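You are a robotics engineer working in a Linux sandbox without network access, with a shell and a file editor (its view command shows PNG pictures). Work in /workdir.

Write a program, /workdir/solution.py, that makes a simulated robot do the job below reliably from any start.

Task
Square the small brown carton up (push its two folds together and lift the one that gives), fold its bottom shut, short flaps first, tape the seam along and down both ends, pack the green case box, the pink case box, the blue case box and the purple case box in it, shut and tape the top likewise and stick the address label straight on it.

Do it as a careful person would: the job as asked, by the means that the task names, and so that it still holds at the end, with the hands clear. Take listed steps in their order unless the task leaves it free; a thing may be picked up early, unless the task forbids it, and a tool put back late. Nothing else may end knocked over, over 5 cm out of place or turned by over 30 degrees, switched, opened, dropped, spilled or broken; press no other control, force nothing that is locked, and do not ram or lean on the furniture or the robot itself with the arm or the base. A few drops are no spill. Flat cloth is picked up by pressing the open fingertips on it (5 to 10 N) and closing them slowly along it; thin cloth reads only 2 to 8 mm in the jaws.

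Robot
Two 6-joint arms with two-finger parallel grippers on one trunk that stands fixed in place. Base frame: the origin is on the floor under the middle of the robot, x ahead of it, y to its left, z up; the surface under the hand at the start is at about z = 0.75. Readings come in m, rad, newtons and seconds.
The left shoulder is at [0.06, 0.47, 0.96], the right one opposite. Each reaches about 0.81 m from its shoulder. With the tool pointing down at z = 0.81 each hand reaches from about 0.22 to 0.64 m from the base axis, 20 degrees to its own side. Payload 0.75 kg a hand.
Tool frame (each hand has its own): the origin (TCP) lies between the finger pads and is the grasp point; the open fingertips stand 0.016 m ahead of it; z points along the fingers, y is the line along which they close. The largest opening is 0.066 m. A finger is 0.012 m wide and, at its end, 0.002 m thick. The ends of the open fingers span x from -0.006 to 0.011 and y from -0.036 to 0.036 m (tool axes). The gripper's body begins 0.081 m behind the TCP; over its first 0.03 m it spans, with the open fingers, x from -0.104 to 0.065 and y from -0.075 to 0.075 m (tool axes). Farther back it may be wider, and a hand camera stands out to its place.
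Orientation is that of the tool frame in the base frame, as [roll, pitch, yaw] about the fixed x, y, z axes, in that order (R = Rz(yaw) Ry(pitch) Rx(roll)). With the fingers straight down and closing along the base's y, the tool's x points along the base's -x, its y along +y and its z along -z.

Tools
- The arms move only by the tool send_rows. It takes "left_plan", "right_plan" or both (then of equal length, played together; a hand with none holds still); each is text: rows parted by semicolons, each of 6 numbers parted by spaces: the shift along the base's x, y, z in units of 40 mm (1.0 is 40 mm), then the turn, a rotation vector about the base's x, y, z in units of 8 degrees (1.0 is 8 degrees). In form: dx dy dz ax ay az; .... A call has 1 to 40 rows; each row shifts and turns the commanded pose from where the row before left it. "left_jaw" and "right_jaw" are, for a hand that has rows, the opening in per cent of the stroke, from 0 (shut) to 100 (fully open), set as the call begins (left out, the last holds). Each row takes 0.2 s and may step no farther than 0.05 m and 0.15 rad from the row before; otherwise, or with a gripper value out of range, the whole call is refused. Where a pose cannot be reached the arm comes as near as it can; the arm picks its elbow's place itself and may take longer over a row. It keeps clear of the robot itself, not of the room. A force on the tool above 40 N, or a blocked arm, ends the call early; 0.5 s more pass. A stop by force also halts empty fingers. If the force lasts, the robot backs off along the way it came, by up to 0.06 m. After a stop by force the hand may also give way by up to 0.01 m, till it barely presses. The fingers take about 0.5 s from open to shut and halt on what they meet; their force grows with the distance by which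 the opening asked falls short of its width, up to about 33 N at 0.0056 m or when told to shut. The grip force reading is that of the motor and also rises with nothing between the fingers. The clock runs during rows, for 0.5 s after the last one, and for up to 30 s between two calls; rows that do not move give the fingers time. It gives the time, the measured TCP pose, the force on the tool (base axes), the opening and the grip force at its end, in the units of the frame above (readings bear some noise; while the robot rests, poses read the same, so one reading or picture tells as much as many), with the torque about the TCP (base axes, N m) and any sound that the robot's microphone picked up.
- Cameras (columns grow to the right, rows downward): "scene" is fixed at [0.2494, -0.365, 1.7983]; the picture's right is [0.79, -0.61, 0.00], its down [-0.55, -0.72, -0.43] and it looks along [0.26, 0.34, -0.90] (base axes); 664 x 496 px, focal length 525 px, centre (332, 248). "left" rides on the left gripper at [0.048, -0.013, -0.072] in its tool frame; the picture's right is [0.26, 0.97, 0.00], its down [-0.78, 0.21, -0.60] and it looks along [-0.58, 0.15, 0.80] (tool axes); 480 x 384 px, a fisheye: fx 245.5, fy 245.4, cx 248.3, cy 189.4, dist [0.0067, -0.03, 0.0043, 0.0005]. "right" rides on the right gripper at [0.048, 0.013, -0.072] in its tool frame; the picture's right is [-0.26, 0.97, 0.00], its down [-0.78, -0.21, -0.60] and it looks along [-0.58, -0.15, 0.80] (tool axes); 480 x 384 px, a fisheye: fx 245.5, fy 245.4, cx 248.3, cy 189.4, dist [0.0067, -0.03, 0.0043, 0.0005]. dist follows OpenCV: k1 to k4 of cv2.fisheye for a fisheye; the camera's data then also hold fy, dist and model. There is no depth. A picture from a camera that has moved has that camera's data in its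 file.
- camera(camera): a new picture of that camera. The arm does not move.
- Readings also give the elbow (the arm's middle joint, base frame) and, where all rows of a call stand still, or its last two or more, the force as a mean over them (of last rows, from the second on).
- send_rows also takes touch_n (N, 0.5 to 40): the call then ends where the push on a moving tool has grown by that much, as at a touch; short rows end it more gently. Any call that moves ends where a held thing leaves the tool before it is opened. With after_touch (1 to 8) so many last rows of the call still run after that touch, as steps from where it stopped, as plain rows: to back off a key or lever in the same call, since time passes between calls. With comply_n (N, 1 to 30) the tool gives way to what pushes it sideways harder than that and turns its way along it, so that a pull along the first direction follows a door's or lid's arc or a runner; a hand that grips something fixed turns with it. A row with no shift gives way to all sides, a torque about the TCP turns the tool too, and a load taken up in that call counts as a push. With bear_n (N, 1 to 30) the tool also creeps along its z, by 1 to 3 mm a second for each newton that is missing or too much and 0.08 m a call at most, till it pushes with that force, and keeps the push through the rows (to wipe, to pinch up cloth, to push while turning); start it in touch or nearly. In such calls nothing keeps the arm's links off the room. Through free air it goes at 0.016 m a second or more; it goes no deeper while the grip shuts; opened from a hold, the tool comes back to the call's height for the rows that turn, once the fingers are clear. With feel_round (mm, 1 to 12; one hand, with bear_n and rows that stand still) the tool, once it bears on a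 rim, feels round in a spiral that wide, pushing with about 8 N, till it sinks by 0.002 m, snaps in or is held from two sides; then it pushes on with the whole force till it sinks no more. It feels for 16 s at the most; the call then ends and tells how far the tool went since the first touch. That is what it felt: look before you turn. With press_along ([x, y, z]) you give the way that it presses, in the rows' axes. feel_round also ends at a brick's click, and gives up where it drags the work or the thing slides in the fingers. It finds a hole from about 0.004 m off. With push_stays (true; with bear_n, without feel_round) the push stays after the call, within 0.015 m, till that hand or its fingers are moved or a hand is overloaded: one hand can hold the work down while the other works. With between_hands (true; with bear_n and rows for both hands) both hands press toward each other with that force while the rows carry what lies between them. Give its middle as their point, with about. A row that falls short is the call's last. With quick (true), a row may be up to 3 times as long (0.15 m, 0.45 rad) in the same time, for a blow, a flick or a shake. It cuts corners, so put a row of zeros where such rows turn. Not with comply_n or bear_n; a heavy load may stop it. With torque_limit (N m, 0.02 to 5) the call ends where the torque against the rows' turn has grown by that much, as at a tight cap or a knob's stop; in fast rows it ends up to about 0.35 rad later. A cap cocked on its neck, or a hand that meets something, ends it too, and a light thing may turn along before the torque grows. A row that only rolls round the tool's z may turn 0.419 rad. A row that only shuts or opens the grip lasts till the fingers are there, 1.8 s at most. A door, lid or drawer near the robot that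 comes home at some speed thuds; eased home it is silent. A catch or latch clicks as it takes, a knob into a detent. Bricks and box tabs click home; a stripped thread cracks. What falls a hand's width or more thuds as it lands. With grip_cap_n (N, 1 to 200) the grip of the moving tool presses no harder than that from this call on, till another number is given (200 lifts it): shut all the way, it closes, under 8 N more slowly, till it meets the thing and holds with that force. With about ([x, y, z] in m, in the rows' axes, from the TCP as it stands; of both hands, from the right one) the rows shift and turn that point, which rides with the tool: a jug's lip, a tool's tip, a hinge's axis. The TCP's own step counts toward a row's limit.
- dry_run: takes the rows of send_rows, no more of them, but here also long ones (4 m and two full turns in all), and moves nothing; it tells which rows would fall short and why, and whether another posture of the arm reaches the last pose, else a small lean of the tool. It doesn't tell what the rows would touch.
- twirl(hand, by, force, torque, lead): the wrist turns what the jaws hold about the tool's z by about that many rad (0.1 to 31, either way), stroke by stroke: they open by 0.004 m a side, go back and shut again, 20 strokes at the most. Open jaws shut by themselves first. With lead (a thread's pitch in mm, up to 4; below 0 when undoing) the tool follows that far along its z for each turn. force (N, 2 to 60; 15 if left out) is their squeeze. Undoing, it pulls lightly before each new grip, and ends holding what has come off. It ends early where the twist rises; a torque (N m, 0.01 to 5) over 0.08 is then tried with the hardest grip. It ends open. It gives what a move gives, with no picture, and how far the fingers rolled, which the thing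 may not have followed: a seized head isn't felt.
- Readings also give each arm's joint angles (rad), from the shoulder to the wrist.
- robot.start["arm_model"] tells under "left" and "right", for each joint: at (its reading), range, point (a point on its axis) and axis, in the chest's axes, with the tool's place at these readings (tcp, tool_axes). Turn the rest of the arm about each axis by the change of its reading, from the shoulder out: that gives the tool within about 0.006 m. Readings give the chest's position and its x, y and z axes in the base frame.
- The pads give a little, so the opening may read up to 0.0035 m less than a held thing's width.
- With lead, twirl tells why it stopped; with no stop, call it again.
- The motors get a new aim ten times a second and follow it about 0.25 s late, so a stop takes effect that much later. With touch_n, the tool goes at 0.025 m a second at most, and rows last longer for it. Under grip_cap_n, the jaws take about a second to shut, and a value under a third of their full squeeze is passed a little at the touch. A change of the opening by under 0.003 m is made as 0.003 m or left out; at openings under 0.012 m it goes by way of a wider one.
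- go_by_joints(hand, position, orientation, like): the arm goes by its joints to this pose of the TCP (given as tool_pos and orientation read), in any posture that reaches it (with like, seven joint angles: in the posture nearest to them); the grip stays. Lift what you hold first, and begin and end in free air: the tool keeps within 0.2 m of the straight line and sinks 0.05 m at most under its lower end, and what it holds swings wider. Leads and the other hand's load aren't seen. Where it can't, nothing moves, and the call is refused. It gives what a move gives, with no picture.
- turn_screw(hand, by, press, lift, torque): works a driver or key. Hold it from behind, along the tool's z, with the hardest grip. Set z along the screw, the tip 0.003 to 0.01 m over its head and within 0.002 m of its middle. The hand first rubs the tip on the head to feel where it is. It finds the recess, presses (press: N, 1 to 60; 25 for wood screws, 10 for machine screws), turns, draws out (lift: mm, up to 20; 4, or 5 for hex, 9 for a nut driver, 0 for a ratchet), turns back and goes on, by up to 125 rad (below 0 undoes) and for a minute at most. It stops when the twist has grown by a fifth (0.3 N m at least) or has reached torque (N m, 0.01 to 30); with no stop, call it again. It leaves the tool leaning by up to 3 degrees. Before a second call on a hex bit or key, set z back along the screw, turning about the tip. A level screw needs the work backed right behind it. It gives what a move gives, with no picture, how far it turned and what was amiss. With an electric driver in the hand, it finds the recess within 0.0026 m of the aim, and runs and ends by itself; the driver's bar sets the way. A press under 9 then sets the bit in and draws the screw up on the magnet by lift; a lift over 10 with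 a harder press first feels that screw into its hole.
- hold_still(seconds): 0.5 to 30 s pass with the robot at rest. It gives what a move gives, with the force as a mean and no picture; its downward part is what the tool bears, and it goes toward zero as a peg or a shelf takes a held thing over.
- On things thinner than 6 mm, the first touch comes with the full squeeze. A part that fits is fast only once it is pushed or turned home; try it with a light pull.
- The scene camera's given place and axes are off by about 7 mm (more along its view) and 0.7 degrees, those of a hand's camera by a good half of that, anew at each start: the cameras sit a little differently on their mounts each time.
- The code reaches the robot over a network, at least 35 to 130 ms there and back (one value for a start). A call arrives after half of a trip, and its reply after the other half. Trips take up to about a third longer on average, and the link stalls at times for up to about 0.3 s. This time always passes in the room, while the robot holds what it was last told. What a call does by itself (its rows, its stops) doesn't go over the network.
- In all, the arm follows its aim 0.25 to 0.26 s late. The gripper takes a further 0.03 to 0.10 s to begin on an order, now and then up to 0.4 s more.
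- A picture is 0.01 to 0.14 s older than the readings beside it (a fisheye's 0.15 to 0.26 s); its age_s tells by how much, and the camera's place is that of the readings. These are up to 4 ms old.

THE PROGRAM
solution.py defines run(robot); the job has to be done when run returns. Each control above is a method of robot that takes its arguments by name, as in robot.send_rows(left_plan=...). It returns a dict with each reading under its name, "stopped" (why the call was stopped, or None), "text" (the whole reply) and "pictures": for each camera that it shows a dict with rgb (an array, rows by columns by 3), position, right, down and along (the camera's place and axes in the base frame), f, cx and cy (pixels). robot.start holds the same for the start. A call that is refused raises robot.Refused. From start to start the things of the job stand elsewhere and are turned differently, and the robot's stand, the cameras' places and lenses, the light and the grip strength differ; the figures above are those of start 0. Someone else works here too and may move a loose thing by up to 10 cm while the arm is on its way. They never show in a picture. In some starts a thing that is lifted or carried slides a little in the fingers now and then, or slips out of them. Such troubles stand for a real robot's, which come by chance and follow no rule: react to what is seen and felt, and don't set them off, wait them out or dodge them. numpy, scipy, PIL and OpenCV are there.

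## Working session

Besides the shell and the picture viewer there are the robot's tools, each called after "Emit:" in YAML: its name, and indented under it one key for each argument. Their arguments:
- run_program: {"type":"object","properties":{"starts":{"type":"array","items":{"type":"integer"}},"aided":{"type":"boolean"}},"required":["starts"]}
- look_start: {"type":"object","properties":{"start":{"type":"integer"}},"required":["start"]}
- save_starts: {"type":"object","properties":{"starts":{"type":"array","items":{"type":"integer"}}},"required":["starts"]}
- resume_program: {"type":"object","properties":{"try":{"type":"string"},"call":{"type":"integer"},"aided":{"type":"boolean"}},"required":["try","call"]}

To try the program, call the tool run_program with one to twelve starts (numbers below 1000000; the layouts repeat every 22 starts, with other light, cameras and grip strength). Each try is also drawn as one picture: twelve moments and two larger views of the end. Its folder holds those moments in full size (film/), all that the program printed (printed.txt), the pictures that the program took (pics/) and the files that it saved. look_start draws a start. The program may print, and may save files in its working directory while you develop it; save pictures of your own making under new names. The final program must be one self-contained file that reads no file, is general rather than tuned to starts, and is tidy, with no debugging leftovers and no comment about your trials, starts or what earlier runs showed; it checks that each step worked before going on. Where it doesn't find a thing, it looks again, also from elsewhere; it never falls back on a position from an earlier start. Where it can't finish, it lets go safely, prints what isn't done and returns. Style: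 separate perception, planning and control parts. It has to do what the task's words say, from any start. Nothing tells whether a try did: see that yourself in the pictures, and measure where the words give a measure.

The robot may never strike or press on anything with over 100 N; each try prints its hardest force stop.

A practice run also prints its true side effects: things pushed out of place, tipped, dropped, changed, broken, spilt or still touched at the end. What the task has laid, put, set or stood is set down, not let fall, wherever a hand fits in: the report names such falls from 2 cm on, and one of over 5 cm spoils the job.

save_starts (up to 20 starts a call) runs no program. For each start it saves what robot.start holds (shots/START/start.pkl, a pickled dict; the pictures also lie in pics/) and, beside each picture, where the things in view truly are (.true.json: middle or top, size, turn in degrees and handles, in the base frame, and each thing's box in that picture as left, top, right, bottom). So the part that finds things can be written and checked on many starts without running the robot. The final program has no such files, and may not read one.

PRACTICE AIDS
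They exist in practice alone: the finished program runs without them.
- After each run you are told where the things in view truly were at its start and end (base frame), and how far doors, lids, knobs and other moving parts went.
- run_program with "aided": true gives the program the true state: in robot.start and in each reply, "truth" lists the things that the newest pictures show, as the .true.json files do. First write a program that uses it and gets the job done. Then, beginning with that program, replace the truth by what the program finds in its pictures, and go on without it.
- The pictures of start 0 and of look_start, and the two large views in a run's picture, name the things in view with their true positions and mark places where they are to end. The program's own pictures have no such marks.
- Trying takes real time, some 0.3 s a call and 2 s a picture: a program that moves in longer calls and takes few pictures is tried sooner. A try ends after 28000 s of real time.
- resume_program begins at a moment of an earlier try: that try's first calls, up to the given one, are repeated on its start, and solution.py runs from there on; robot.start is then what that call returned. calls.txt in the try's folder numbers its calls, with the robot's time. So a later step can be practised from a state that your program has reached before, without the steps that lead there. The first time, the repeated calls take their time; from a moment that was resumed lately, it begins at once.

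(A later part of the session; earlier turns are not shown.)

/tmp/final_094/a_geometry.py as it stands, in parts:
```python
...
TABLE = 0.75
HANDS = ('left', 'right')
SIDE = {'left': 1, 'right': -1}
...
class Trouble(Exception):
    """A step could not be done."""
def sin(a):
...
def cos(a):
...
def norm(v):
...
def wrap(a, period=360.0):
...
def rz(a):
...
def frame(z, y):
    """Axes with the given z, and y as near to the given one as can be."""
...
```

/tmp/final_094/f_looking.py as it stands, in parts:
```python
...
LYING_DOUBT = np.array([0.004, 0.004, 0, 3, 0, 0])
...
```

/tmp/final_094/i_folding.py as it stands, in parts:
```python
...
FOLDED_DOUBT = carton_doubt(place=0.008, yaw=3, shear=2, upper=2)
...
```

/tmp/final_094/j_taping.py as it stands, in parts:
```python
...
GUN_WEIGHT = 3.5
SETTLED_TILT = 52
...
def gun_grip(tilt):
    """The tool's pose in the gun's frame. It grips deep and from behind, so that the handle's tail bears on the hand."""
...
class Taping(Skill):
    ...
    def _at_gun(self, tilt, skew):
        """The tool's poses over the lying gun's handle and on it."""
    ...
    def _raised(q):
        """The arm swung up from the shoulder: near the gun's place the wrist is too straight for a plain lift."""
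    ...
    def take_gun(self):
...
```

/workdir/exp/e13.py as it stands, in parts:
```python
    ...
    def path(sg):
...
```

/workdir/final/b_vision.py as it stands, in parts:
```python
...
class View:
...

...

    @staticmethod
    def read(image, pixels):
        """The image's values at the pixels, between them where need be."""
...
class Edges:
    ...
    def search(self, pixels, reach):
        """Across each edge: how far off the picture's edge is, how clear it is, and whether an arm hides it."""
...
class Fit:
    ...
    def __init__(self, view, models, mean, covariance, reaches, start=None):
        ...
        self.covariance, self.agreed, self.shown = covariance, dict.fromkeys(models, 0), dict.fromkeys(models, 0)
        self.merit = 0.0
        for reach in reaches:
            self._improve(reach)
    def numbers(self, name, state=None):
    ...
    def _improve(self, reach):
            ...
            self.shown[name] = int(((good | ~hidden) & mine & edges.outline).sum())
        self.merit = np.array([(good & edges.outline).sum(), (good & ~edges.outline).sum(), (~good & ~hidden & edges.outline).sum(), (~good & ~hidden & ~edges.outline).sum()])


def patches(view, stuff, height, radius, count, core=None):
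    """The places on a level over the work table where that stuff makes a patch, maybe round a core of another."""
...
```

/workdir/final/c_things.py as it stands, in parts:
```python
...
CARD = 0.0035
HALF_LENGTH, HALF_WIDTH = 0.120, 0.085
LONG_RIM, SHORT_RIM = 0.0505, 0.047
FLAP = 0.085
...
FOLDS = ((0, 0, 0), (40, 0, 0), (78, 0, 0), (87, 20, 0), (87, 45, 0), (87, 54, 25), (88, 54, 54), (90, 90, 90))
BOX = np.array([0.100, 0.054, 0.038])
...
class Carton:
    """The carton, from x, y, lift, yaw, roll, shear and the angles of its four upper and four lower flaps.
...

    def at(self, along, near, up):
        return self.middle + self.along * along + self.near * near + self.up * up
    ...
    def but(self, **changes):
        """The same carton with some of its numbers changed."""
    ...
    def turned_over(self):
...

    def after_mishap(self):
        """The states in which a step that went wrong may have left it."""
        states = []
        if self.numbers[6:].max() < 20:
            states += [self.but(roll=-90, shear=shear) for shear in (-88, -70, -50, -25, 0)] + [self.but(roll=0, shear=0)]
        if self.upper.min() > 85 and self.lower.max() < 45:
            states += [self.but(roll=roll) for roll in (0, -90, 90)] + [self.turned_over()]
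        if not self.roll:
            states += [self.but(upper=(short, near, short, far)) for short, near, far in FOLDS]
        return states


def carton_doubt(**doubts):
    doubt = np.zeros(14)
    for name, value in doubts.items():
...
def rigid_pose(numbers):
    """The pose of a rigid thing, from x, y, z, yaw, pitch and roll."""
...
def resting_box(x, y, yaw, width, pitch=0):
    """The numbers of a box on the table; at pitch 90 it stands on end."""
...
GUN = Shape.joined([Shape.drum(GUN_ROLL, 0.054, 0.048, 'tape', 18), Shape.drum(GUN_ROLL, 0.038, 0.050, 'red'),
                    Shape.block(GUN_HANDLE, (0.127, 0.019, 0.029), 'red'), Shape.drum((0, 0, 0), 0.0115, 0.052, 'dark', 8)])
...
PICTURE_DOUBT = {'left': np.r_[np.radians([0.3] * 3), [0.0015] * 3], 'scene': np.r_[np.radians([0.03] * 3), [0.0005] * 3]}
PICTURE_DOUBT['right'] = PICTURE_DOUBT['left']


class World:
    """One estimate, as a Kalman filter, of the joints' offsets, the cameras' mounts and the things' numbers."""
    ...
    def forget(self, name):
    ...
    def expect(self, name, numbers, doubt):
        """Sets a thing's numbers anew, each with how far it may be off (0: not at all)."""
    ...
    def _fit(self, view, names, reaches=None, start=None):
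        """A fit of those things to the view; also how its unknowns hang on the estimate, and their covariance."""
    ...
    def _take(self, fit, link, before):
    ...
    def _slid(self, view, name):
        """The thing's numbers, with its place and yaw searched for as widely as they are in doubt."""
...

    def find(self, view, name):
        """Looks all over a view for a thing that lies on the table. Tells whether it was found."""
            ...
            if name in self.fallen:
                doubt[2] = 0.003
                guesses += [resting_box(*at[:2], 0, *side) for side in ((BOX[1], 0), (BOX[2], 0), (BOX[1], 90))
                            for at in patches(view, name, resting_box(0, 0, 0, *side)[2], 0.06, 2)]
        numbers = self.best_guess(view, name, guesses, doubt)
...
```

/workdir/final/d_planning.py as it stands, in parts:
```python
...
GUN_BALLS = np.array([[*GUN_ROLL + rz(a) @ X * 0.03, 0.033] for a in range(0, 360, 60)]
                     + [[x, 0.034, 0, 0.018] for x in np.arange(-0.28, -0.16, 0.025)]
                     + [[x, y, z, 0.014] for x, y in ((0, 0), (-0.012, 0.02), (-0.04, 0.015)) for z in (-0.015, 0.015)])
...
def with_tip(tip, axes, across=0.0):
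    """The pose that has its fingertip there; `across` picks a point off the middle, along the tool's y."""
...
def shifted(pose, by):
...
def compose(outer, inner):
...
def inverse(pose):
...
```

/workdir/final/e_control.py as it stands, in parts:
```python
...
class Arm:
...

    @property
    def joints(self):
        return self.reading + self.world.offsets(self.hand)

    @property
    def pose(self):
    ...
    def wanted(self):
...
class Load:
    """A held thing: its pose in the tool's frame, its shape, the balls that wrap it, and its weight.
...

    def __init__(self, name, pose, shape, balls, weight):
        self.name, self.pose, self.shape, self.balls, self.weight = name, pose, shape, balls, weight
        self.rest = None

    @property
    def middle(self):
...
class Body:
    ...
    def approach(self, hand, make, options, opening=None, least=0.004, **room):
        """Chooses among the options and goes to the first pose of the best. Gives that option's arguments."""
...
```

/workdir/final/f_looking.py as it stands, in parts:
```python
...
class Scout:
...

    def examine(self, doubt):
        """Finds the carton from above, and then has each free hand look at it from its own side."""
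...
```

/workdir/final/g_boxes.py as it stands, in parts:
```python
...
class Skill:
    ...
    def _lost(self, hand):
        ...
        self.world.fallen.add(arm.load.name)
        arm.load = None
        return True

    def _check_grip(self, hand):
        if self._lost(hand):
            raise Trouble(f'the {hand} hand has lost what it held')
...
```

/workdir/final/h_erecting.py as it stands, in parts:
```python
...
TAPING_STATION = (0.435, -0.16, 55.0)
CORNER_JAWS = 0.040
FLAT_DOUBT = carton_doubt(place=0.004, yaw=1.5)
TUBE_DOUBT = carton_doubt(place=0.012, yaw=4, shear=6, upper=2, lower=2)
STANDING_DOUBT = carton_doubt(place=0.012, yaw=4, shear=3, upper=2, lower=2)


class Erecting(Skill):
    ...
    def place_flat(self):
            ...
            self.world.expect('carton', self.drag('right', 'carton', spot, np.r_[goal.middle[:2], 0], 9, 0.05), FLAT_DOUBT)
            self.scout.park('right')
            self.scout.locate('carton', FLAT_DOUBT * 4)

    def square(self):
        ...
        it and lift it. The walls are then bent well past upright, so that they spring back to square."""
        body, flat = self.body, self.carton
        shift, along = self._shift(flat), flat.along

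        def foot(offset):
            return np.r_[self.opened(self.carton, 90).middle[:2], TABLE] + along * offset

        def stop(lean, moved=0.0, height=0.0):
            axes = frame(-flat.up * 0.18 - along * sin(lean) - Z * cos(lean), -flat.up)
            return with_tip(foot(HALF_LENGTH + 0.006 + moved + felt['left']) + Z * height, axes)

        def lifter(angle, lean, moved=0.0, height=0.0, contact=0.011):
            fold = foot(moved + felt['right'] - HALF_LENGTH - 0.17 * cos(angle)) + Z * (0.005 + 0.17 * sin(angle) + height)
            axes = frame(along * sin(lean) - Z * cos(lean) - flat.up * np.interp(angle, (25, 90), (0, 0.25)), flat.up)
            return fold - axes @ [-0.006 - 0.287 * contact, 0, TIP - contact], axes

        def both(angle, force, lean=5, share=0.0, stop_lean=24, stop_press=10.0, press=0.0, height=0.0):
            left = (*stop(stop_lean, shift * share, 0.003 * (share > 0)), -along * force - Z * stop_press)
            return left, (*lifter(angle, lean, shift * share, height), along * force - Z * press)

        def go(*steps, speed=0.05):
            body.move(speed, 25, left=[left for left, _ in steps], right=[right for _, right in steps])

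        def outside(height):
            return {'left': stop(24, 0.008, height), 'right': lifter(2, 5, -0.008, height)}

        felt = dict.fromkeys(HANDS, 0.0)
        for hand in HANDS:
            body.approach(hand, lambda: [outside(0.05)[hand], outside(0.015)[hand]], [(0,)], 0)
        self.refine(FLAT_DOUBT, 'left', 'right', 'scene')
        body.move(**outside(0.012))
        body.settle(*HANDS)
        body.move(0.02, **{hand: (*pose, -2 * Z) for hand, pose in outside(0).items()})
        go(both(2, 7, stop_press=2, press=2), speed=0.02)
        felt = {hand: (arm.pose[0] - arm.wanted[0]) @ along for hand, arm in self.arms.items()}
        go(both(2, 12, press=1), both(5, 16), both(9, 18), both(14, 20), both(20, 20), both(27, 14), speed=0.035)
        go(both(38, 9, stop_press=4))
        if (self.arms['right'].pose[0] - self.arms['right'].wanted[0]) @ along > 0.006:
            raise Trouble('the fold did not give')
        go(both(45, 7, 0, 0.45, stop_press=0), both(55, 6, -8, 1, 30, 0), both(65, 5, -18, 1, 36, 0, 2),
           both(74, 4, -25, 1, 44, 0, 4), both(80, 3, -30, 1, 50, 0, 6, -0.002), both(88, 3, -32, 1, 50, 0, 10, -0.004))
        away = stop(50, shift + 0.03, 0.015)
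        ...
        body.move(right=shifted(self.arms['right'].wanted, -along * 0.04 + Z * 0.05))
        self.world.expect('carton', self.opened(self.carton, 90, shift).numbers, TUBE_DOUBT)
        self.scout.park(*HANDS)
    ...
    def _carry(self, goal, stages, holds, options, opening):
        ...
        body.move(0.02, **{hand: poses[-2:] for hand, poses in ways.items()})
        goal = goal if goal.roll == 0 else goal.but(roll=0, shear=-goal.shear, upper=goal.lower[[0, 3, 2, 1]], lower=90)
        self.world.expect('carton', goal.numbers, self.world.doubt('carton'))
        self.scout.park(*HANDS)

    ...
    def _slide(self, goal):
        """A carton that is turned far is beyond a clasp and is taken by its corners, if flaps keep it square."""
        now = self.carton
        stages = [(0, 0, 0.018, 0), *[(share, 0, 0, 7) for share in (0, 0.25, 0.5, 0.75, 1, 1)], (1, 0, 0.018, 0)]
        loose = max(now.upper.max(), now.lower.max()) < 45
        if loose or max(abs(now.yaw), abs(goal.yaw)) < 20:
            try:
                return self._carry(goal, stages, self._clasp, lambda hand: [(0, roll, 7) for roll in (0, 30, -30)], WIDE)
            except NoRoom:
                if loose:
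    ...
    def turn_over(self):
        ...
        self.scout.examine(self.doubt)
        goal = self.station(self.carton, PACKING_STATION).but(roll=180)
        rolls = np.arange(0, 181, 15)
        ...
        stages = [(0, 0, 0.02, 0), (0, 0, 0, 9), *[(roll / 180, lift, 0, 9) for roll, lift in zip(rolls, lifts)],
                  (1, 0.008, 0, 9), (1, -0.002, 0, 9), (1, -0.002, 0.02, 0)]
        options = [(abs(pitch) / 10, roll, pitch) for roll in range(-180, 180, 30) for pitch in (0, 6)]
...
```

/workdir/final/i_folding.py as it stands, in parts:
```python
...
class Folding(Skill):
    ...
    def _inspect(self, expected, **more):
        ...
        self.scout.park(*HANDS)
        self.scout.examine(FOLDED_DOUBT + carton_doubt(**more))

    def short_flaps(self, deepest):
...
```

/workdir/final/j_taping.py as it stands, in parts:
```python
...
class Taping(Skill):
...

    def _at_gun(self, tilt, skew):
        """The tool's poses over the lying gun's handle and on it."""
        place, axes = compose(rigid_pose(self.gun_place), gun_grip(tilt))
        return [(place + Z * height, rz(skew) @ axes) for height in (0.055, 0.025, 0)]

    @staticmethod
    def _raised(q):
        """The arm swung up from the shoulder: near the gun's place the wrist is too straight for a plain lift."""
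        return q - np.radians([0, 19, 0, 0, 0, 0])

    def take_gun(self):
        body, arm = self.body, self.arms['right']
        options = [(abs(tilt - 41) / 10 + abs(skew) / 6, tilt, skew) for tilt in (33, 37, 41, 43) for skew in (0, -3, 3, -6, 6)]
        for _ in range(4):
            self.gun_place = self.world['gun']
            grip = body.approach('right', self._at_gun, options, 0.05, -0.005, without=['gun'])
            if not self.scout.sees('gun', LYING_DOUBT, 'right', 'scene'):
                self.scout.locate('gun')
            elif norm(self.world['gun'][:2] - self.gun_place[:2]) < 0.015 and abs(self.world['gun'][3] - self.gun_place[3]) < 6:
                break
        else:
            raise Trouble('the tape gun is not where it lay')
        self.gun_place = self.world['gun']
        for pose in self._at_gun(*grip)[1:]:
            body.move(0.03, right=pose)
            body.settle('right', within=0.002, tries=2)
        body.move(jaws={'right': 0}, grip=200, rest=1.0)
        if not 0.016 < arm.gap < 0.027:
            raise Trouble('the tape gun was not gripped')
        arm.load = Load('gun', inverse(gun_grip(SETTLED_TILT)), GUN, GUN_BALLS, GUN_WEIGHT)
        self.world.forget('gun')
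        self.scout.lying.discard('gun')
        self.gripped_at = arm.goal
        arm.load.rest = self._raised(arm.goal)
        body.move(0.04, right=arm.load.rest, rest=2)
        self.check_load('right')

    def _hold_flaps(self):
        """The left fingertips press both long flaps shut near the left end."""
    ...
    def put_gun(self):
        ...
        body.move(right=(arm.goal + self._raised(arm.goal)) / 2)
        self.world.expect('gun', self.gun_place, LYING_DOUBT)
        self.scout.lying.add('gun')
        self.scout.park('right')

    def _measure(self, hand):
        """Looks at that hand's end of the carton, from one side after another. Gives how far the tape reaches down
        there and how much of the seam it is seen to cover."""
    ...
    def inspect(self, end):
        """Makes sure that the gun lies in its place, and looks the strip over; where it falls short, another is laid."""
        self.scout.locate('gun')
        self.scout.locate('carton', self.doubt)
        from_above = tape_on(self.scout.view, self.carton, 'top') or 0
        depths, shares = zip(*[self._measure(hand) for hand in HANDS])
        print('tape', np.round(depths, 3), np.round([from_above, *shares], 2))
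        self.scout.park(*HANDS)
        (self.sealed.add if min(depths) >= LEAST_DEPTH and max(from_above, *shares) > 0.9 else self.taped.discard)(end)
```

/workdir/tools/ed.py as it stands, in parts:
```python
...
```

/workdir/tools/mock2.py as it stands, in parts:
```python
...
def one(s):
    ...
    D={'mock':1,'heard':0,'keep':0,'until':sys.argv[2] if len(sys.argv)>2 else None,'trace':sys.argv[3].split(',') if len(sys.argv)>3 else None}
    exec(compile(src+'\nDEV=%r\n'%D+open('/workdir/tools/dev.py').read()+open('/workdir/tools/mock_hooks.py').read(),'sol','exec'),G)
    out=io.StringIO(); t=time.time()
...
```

View /workdir/view/a.png

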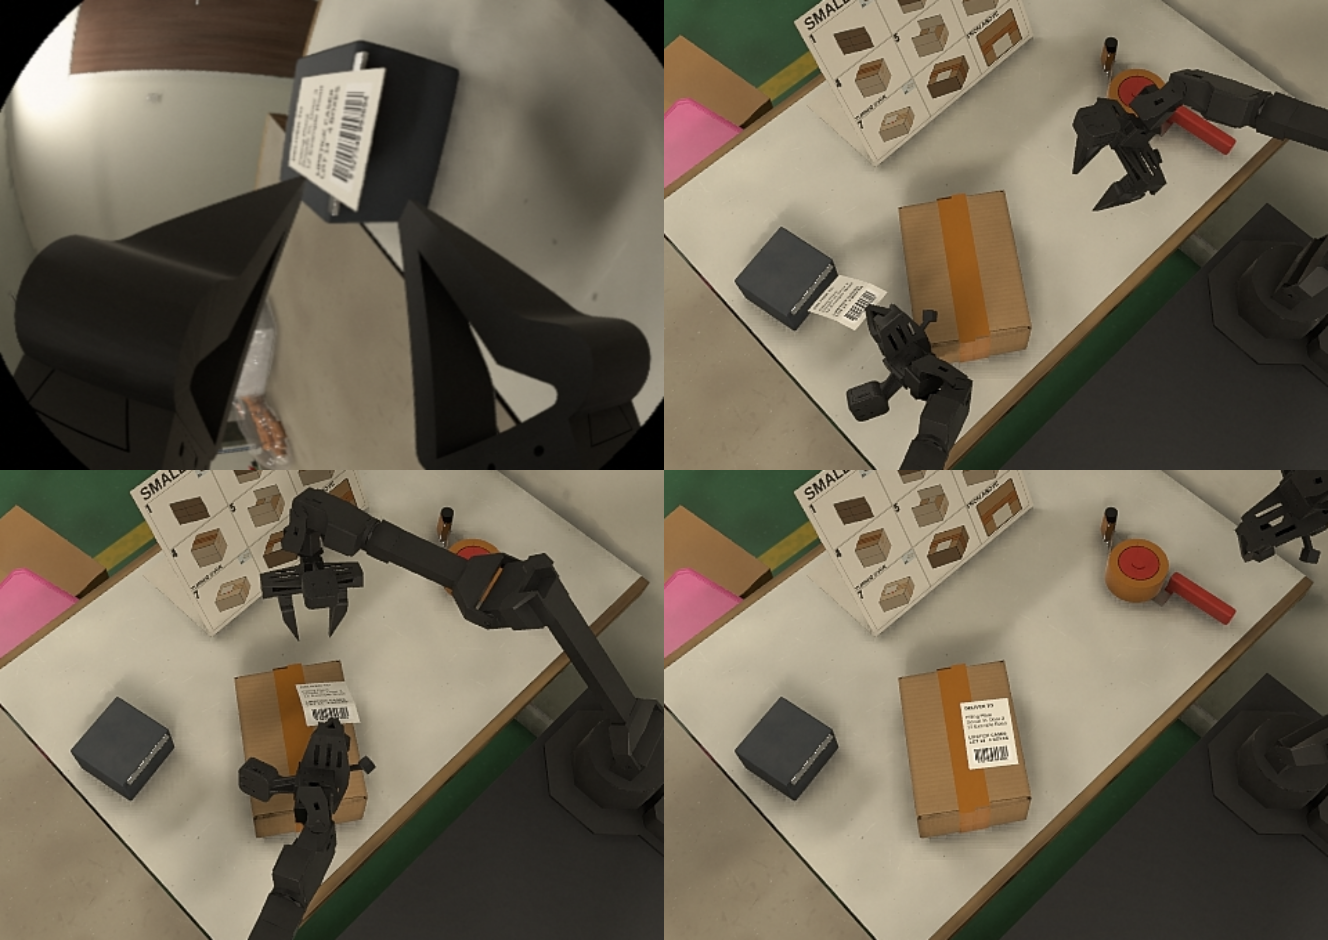

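```bash
cd /workdir && grep -h -B2 "^== square" runs/094_start*/log.txt runs/083*/log.txt 2>/dev/null | cut -c1-120; cat > /tmp/e1.py <<'E'
import sys; sys.path.insert(0,'tools')
from ed import *
# --- recognition
sub('b',"        self.merit = np.array([(good & edges.outline).sum(), (good & ~edges.outline).sum(), (~good & ~hidden & edges.outline).sum(), (~good & ~hidden & ~edges.outline).sum()])\n",
"        self.merit = good.sum() - (~good & ~hidden) @ np.where(edges.outline, 5, 3)\n")
sub('b',"        self.merit = 0.0\n","        self.merit = 0\n")
cut('c','    def after_mishap(self):','def carton_doubt','''    def after_mishap(self):
        """This state, and the others in which a step that went wrong may have left it."""
        states = [self]
        if self.numbers[6:].max() < 20:
            states += [self.but(roll=-90, shear=shear) for shear in (-88, -70, -50, -25, 0)] + [self.but(roll=0, shear=0)]
        for shut in (self, self.turned_over()):
            if shut.upper.min() > 85 and shut.lower.max() < 20:
                states += [shut.but(roll=roll) for roll in (0, -90, 90)] + [shut.turned_over()]
        if not self.roll:
            states += [self.but(upper=(short, near, short, far)) for short, near, far in FOLDS]
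        return states


''')
sub('c','''    def find(self, view, name):''','''    def recognise(self, views, states, spread):
        """Fits each state of the carton to the views, letting its place be off by about `spread`. Gives the best
        one's index, and the carton as it was fitted. The first state is taken to be the likeliest."""
        merits, fitted = np.r_[HEAD_START, np.zeros(len(states) - 1)], []
        for k, state in enumerate(states):
            trial, lying = copy.deepcopy(self), bool(state.roll)
            trial.expect('carton', state.numbers, carton_doubt(place=spread, yaw=400 * spread, shear=3 + 5 * lying, upper=8 * (not lying)))
            for view in views:
                fit, link, before = trial._fit(view, ['carton'], start={'carton': trial._slid(view, 'carton')})
                trial._take(fit, link, before)
                merits[k] += fit.merit
            fitted.append(Carton(trial['carton']))
        return merits.argmax(), fitted[merits.argmax()]

    def find(self, view, name):''')
sub('c',"PICTURE_DOUBT['right'] = PICTURE_DOUBT['left']\n","PICTURE_DOUBT['right'] = PICTURE_DOUBT['left']\nHEAD_START = 80\n")
sub('c','''                doubt[2] = 0.003
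                guesses += [resting_box(*at[:2], 0, *side) for side in ((BOX[1], 0), (BOX[2], 0), (BOX[1], 90))
                            for at in patches(view, name, resting_box(0, 0, 0, *side)[2], 0.06, 2)]''','''                doubt[2] = 0.005
                guesses += [resting_box(*at[:2], *side) for side in ((0, BOX[1], 0), (0, BOX[2], 0), (180, BOX[1], 90))
                            for at in patches(view, name, resting_box(0, 0, *side)[2], 0.06, 2)]''')
cut('f','    def examine(self, doubt):',None,'''    def _from_sides(self):
        """Has each free hand look at the carton from its own side. Gives the views."""
        views = []
        for hand in [hand for hand in HANDS if self.body.arms[hand].load is None]:
            x, y, height = Carton(self.world['carton']).middle
            if self.look_from(hand, x, y, 0.34, 118 * SIDE[hand], 38, 0, height + 0.03):
                views.append(self.view)
        return views

    def examine(self, doubt):
        """Finds the carton from above, and then looks at it from the sides. Gives the views."""
        self.locate('carton', np.maximum(doubt, carton_doubt(place=0.025, yaw=6)))
        return [self.view] + self._from_sides()

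    def take_stock(self):
        """After trouble: finds out in what state the carton is, and finds the other things again."""
        self.park(*HANDS)
        if not self.surveyed:
            return
        world, doubt = self.world, carton_doubt(place=0.008, yaw=3)
        states = Carton(world['carton']).after_mishap()
        world.expect('carton', world.recognise([self.body.view('scene')], states, 0.04)[1].numbers, doubt)
        self.look('scene')
        views, found = [self.view] + self._from_sides(), Carton(world['carton'])
        states = [state.but(place=found.middle[:2], yaw=found.yaw) for state in states]
        world.expect('carton', world.recognise(views, states, 0.01)[1].numbers, doubt)
        self.park(*HANDS)
        self.look('scene')
        for name in sorted(self.lying - set(world.things)):
            self.search(name)

''')
sub('i','''        self.scout.examine(FOLDED_DOUBT + carton_doubt(**more))
''','''        views = self.scout.examine(FOLDED_DOUBT + carton_doubt(**more))
        if self.world.recognise(views, self.carton.after_mishap(), 0.01)[0]:
            raise Trouble('the flaps have not come out as they should')
''')
# --- squaring from any angle, turning over from any side
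cut('h','        body, flat = self.body, self.carton\n        shift, along','        self.world.expect(\'carton\', self.opened(self.carton, 90, shift)','''        body, flat = self.body, self.carton
        shift, along = self._shift(flat), flat.along
        first = 2 if flat.is_flat else 90 + flat.shear
        felt = dict.fromkeys(HANDS, 0.0)

        def foot(offset):
            return np.r_[self.opened(self.carton, 90).middle[:2], TABLE] + along * offset

        def stop(angle, moved=0.0, height=0.0):
            lean = np.interp(angle, *STOP_LEANS)
            axes = frame(-flat.up * 0.18 - along * sin(lean) - Z * cos(lean), -flat.up)
            return with_tip(foot(HALF_LENGTH + 0.006 + moved + felt['left']) + Z * height, axes)

        def lifter(angle, moved=0.0, height=0.0, lean=None):
            lean = np.interp(angle, *LIFTER_LEANS) if lean is None else lean
            fold = foot(moved + felt['right'] - HALF_LENGTH - 2 * HALF_WIDTH * cos(angle))
            axes = frame(along * sin(lean) - Z * cos(lean) - flat.up * np.interp(angle, (25, 90), (0, 0.25)), flat.up)
            return fold + Z * (0.005 + 2 * HALF_WIDTH * sin(angle) + height) - axes @ FINGER_FLANK, axes

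        def both(angle, force, stop_press=10.0, press=0.0, share=0.0, height=0.0):
            """At that angle of the end walls: the squeeze, how hard each hand presses down, the share of the shift."""
            angle = max(angle, first)
            left = (*stop(angle, shift * share, 0.003 * (share > 0)), -along * force - Z * stop_press)
            return left, (*lifter(angle, shift * share, height), along * force - Z * press)

        def go(*steps, speed=0.05):
            body.move(speed, 25, left=[left for left, _ in steps], right=[right for _, right in steps])

        def outside(height):
            return {'left': stop(first, 0.008, height), 'right': lifter(first, -0.008, height)}

        for hand in HANDS:
            body.approach(hand, lambda: [outside(0.05)[hand], outside(0.015)[hand]], [(0,)], 0)
        self.refine(FLAT_DOUBT, 'left', 'right', 'scene')
        body.move(**outside(0.012))
        body.settle(*HANDS)
        body.move(0.02, **{hand: (*pose, -2 * Z) for hand, pose in outside(0).items()})
        if flat.is_flat:
            go(both(2, 7, 2, 2), speed=0.02)
            felt = {hand: (arm.pose[0] - arm.wanted[0]) @ along for hand, arm in self.arms.items()}
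            go(both(2, 12, 10, 1), both(5, 16), both(9, 18), both(14, 20), both(20, 20), both(27, 14), speed=0.035)
            go(both(38, 9, 4))
            if (self.arms['right'].pose[0] - self.arms['right'].wanted[0]) @ along > 0.006:
                raise Trouble('the fold did not give')
        else:
            go(both(first, 3, 4), both(27, 6, 4), both(38, 6, 4), speed=0.035)
        go(both(45, 7, 0, 0, 0.45), both(55, 6, 0, 0, 1), both(65, 5, 0, 2, 1), both(74, 4, 0, 4, 1),
           both(80, 3, 0, 6, 1, -0.002), both(88, 3, 0, 10, 1, -0.004))
        away = stop(90, shift + 0.03, 0.015)
        body.move(left=[away, shifted(away, along * 0.09 + Z * 0.05)])
        over = [(*lifter(angle, shift, -0.004), along * 3 - Z * 10) for angle in (97, 105, 113, 120, 128, 137)]
        body.move(0.04, right=over, rest=7)
        back = ((130, 0, -30), (118, 0, -30), (105, 0, -28), (95, 0.002, -20), (84, 0.01, -10))
        body.move(0.025, right=[lifter(angle, shift, height, lean) for angle, height, lean in back])
        body.move(right=shifted(self.arms['right'].wanted, -along * 0.04 + Z * 0.05))
''')
sub('h','CORNER_JAWS = 0.040\n','''CORNER_JAWS = 0.040
# While the carton is squared up: angles of its end walls, and how far each hand leans at them.
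STOP_LEANS = ((45, 55, 65, 74, 80), (24, 30, 36, 44, 50))
LIFTER_LEANS = ((38, 45, 55, 65, 74, 80, 88), (5, 0, -8, -18, -25, -30, -32))
FINGER_FLANK = np.array([-0.00916, 0, 0.005])
''')
sub('c','''    def at(self, along, near, up):''','''    @property
    def is_flat(self):
        return self.shear < -80

    def at(self, along, near, up):''')
sub('h','''        goal = goal if goal.roll == 0 else goal.but(roll=0, shear=-goal.shear, upper=goal.lower[[0, 3, 2, 1]], lower=90)
        self.world.expect('carton', goal.numbers, self.world.doubt('carton'))
''','''        goal = goal.but(upper=90).turned_over() if goal.roll else goal
        self.world.expect('carton', goal.numbers, self.world.doubt('carton'))
''')
cut('h','        goal = self.station(self.carton, PACKING_STATION).but(roll=180)','                  (1, 0.008, 0, 9)','''        now = self.carton
        goal = self.station(now, PACKING_STATION).but(roll=-180 if now.roll < 0 else 180)
        shares = np.linspace(0, 1, 13)
        high = TABLE + math.hypot(LONG_RIM + FLAP, HALF_WIDTH + CARD) + 0.015
        lifts = [high - now.but(roll=now.roll + share * (goal.roll - now.roll)).middle[2] for share in shares]
        stages = [(0, 0, 0.02, 0), (0, 0, 0, 9), *[(share, lift, 0, 9) for share, lift in zip(shares, lifts)],
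''')
# --- the gun goes back to its first place
cut('j','    def _at_gun(self, tilt, skew):','    @staticmethod\n    def _raised','''    def _at_gun(self, tilt, skew):
        """The tool's poses over the lying gun's handle and on it."""
        place, axes = compose(rigid_pose(self.world['gun']), gun_grip(tilt))
        return [(place + Z * height, rz(skew) @ axes) for height in (0.055, 0.025, 0)]

    def _lies_at(self, place, within, turned):
        return norm(self.world['gun'][:2] - place[:2]) < within and abs(wrap(self.world['gun'][3] - place[3])) < turned

''')
cut('j','    def take_gun(self):','    def _hold_flaps','''    def take_gun(self):
        """Takes the gun up. Unless it has been dropped there, the place where it lies is the one to go back to."""
        body, arm = self.body, self.arms['right']
        skews = (0, -3, 3, -6, 6) + (-12, 12) * ('gun' in self.world.fallen)
        options = [(abs(tilt - 41) / 10 + abs(skew) / 6, tilt, skew) for tilt in (33, 37, 41, 43) for skew in skews]
        before = self.world['gun']
        grip = body.approach('right', self._at_gun, options, 0.05, -0.005, without=['gun'])
        if not self.scout.sees('gun', LYING_DOUBT, 'right', 'scene'):
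            return self.scout.locate('gun')
        if not self._lies_at(before, 0.015, 6):
            return None
        for pose in self._at_gun(*grip)[1:]:
            body.move(0.03, right=pose)
            body.settle('right', within=0.002, tries=2)
        body.move(jaws={'right': 0}, grip=200, rest=1.0)
        if not 0.016 < arm.gap < 0.027:
            raise Trouble('the tape gun was not gripped')
        if 'gun' not in self.world.fallen:
            self.gun_place, self.gripped_at = self.world['gun'], arm.goal
        arm.load = Load('gun', inverse(gun_grip(SETTLED_TILT)), GUN, GUN_BALLS, GUN_WEIGHT, self._raised(self.gripped_at))
        self.world.forget('gun')
        self.scout.lying.discard('gun')
        body.move(0.04, right=self._raised(arm.goal), rest=2)
        self.check_load('right')

''')
sub('e','''    def __init__(self, name, pose, shape, balls, weight):
        self.name, self.pose, self.shape, self.balls, self.weight = name, pose, shape, balls, weight
        self.rest = None
''','''    def __init__(self, name, pose, shape, balls, weight, rest=None):
        self.name, self.pose, self.shape, self.balls, self.weight, self.rest = name, pose, shape, balls, weight, rest
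''')
sub('j','''        self.scout.lying.add('gun')
        self.scout.park('right')
''','''        self.scout.lying.add('gun')
        self.scout.park('right')
        self.scout.locate('gun', 2 * LYING_DOUBT)
        (self.world.fallen.discard if self._lies_at(self.gun_place, 0.03, 18) else self.world.fallen.add)('gun')
''')
sub('j','''        arm.load = None
        body.move(0.02, right=down, rest=0.4)
''','''        arm.load = None
        self.scout.lying.add('gun')
        self.world.expect('gun', self.gun_place, LYING_DOUBT)
        body.move(0.02, right=down, rest=0.4)
''')
sub('j','''        self.world.expect('gun', self.gun_place, LYING_DOUBT)
        self.scout.lying.add('gun')
        self.scout.park('right')
''','''        self.scout.park('right')
''')
sub('j','''        """Makes sure that the gun lies in its place, and looks the strip over; where it falls short, another is laid."""
        self.scout.locate('gun')
''','''        """Looks the strip over; where it falls short, another is laid."""
''')
sub('j',"        print('tape', np.round(depths, 3), np.round([from_above, *shares], 2))\n","")
open('tools/dev.py','a').write('''
_tape_on=tape_on
def tape_on(view,carton,face):
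    r=_tape_on(view,carton,face); DEV.get('mock') or print('   tape',view.camera,face,None if r is None else round(float(r),3)); return r
_recognise=World.recognise
def _rec(self,views,states,spread):
    k,c=_recognise(self,views,states,spread)
    if k: print('   recognised',k,len(views),np.round(c.numbers[:10],2))
    return k,c
World.recognise=_rec
''')
E
python3 /tmp/e1.py; cat tools/mock_hooks.py tools/mock2.py
```

```text
    est [ 393 -148  839] yaw 1.1 roll -90 sh 2.2 up [ 0 -1  0  0]
    tru front [0.397, -0.148, 0.752] yaw 2.0 tilt 0 th [92.2] bot ? ? -0 ? top ? ? ? ?
== square #154 t274
--
    est [ 423 -134  838] yaw -6.1 roll -90 sh -1.5 up [1 0 0 0]
    tru front [0.423, -0.146, 0.752] yaw -6.0 tilt 0 th [92.3] bot ? ? -0 ? top ? ? ? ?
== square #193 t338
--
    est [ 428 -135  839] yaw -7.5 roll -90 sh 2.4 up [ 0 -1  0  0]
    tru front [0.427, -0.139, 0.752] yaw -7.0 tilt 0 th [92.2] bot ? ? -0 ? top ? ? ? ?
== square #146 t259
--
    est [ 398 -140  838] yaw -2.0 roll -90 sh 4.0 up [0 0 0 0]
    tru front [0.399, -0.137, 0.752] yaw -1.0 tilt 0 th [92.1] bot ? ? -0 ? top ? ? ? ?
== square #153 t263
--
    est [ 429 -140  839] yaw 0.5 roll -90 sh 2.0 up [0 0 0 0]
    tru front [0.428, -0.142, 0.752] yaw 1.0 tilt 0 th [92.3] bot ? ? -0 ? top ? ? ? ?
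== square #228 t389
--
    est [ 424 -135  839] yaw -10.4 roll -90 sh 2.2 up [1 0 1 0]
    tru front [0.427, -0.135, 0.752] yaw -10.0 tilt 0 th [92.3] bot ? ? -0 ? top ? ? ? ?
== square #204 t345

import sys
class _Mock:
    class Refused(Exception): pass
    def __init__(s,start):
        s.start=start; s.q={h:np.delete(np.array(start[h+'_joint angles']),2) for h in HANDS}; s.cmd={h:fk(h,s.q[h]) for h in HANDS}; s.gap=dict.fromkeys(HANDS,WIDE); s.held=dict.fromkeys(HANDS,0); s.t=0; s.job=None; s.worst={}
    def reply(s):
        r={'stopped':None,'text':'','heard':'rip','time_s':s.t}
        for h in HANDS: r.update({h+'_joint angles':np.insert(s.q[h],2,0),h+'_finger_gap':s.gap[h],h+'_contact_force':[0,0,0]})
        return r
    def note(s,key,c,lim):
        if c<lim:
            f=sys._getframe(); names=[]
            while f: names.append(f); f=f.f_back
            f=[f for f in names if isinstance(f.f_locals.get('self'),(Skill,Scout))][0]
            k='%s:%d %s'%(f.f_code.co_name,f.f_lineno,key); s.worst[k]=min(s.worst.get(k,9),c)
    def send_rows(s,**a):
        rows={h:np.array([[float(x) for x in r.split()] for r in a[h+'_plan'].split(';')]) for h in HANDS if h+'_plan' in a}
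        assert len({len(r) for r in rows.values()})==1; b=s.job.body; w=s.job.world
        for h in rows:
            assert np.linalg.norm(rows[h][:,:3],axis=1).max()*.04<=.05 and np.linalg.norm(rows[h][:,3:],axis=1).max()*math.radians(8)<=.15
            if h+'_jaw' in a:
                g=a[h+'_jaw']/100*WIDE; p,R=fk(h,s.q[h])
                if g>=s.held[h]: s.held[h]=0
                if g<s.gap[h] and not s.held[h]:
                    for n,wd in [(c,.054) for c in COLOURS]+[('gun',.0216)]:
                        if n in w and g<wd<s.gap[h] and w.shape(n).distance(p[None])[0]<.021: s.held[h]=wd
                s.gap[h]=max(g,s.held[h])
        for k in range(len(rows[h])):
            for h in rows:
                r=rows[h][k]; s.cmd[h]=(s.cmd[h][0]+r[:3]*.04,turn(r[3:]*math.radians(8))@s.cmd[h][1]); q=nearest(h,s.cmd[h],s.q[h])
                assert q is not None and np.abs(q-s.q[h]).max()<1,'jump %s %s'%(s.q[h],q)
                s.q[h]=q
            s.t+=.2
            if k%2==0:
                for h in rows:
                    balls=arm_balls(h,s.q[h],b.arms[h].balls(s.gap[h])); o=OTHER[h]
                    s.note(h[0]+' arms',gaps(balls,arm_balls(o,s.q[o],b.arms[o].balls(s.gap[o]))).min(),.004)
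                    if b.arms[h].load is not None and b.arms[h].load.name in COLOURS and (w['carton'][4] or w['carton'][10]<45): s.high=max(getattr(s,'high',0),compose(s.cmd[h],b.arms[h].load.pose)[0][2]-.769)
                    s.note(h[0]+' furniture',(FURNITURE.distance(balls[:,:3])-balls[:,3]).min(),.004)
                    s.note(h[0]+' wall',(balls[:,1]-balls[:,3]).min()-w.wall,.004)
                    s.note(h[0]+' reach',.6-stretch(h,s.cmd[h]),.015); s.note(h[0]+' q5',abs(s.q[h][4])/1e3,.00012)
                    for n in w.things:
                        if n!='carton' and not (n in COLOURS+('gun',) and w.shape(n).distance(s.cmd[h][0][None])[0]<.03): s.note(h[0]+' '+n,(w.shape(n).distance(balls[:,:3])-balls[:,3]).min(),.002)
        s.t+=.5; return s.reply()
    def go_by_joints(s,hand,position,orientation,like):
        s.cmd[hand]=(np.array(position),Rotation.from_euler('xyz',orientation).as_matrix()); s.q[hand]=nearest(hand,s.cmd[hand],np.delete(like,2)); s.t+=1.5; return s.reply()
    def hold_still(s,seconds): s.t+=seconds; return s.reply()
def mock(start,N):
    SAG[:]=0; PLAY[:]=0; PLAY_UNDER_LOAD[:]=0; STIFFNESS[:]=1e9; m=_Mock(start)
    if 'gun' not in N: c=Carton(N['carton']); N['gun']=np.array([.62,corners(c.shape)[:,1].min()-.165,GUN_HEIGHT,5,0,0])
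    def look(self,camera,sought=None):
        for n in self.lying:
            if n not in self.world: self.world.expect(n,N[n],np.ones(len(N[n])))
        if not self.surveyed: self.world.wall=self.world['gun'][1]-WALL_BEYOND_GUN
        return dict.fromkeys(self.world.things,True)
    Scout.look=look; World.unsure=lambda s,h:0
    init=Job.__init__
    def init2(self,robot): init(self,robot); m.job=self
    Job.__init__=init2
    if 'mock_more' in globals(): mock_more(m)
    job=run(m)
    sys.stderr.write('%.0f '%(m.high*1e3))
    print('t%.0f n%d'%(m.t,job.body.robot.n),'; '.join('%s %.1f'%(k,v*1e3) for k,v in m.worst.items()))
def mock_more(m):
    Skill.check_load=lambda self,*a:True
    Skill.confirm=lambda self:None
    globals()['print']=lambda *a:a[0]=='tape' or _print(*a)
    globals()['tape_on']=lambda *a:1
"""mock2.py starts(a-b,c) [until] : kinematic dry run of final/"""
import sys,glob,pickle,io,contextlib,time,os
os.environ['OMP_NUM_THREADS']=os.environ['OPENBLAS_NUM_THREADS']='1'
def one(s):
    G={'__name__':'m'}; exec(open('/workdir/tools/F.py').read(),G); N=G['true_numbers'](G['truth'](s))
    src=''.join(open(f).read() for f in sorted(glob.glob('/workdir/final/[a-y]_*.py')))
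    D={'mock':1,'heard':0,'keep':0,'until':sys.argv[2] if len(sys.argv)>2 else None,'trace':sys.argv[3].split(',') if len(sys.argv)>3 else None}
    exec(compile(src+'\nDEV=%r\n'%D+open('/workdir/tools/dev.py').read()+open('/workdir/tools/mock_hooks.py').read(),'sol','exec'),G)
    out=io.StringIO(); t=time.time()
    with contextlib.redirect_stdout(out): G['mock'](pickle.load(open('/workdir/shots/%d/start.pkl'%s,'rb')),N)
    return '%2d (%.0fs) %s'%(s,time.time()-t,out.getvalue().strip())
if __name__=='__main__':
    S=[]
    for p in sys.argv[1].split(','): a=p.split('-'); S+=range(int(a[0]),int(a[-1])+1)
    from multiprocessing import Pool
    with Pool(min(len(S),os.cpu_count())) as P:
        import re; seen={}
        for o in P.imap(one,S):
            head,_,rest=o.rpartition('\n') if '\n' in o else (o[:9],'',o[9:])
            notes=[n for n in rest.split(' ',2)[-1].split('; ') if n and abs(seen.get(n.rsplit(' ',1)[0],99)-float(n.rsplit(' ',1)[1]))>3] if rest.count(' ')>2 and 'reach' in rest else []
            seen.update({n.rsplit(' ',1)[0]:float(n.rsplit(' ',1)[1]) for n in notes})
            if 'FAILED' in head or notes or len(sys.argv)>3: print(head.replace('has no room for the next move','')[:400 if len(sys.argv)<4 else None],'; '.join(notes))
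```

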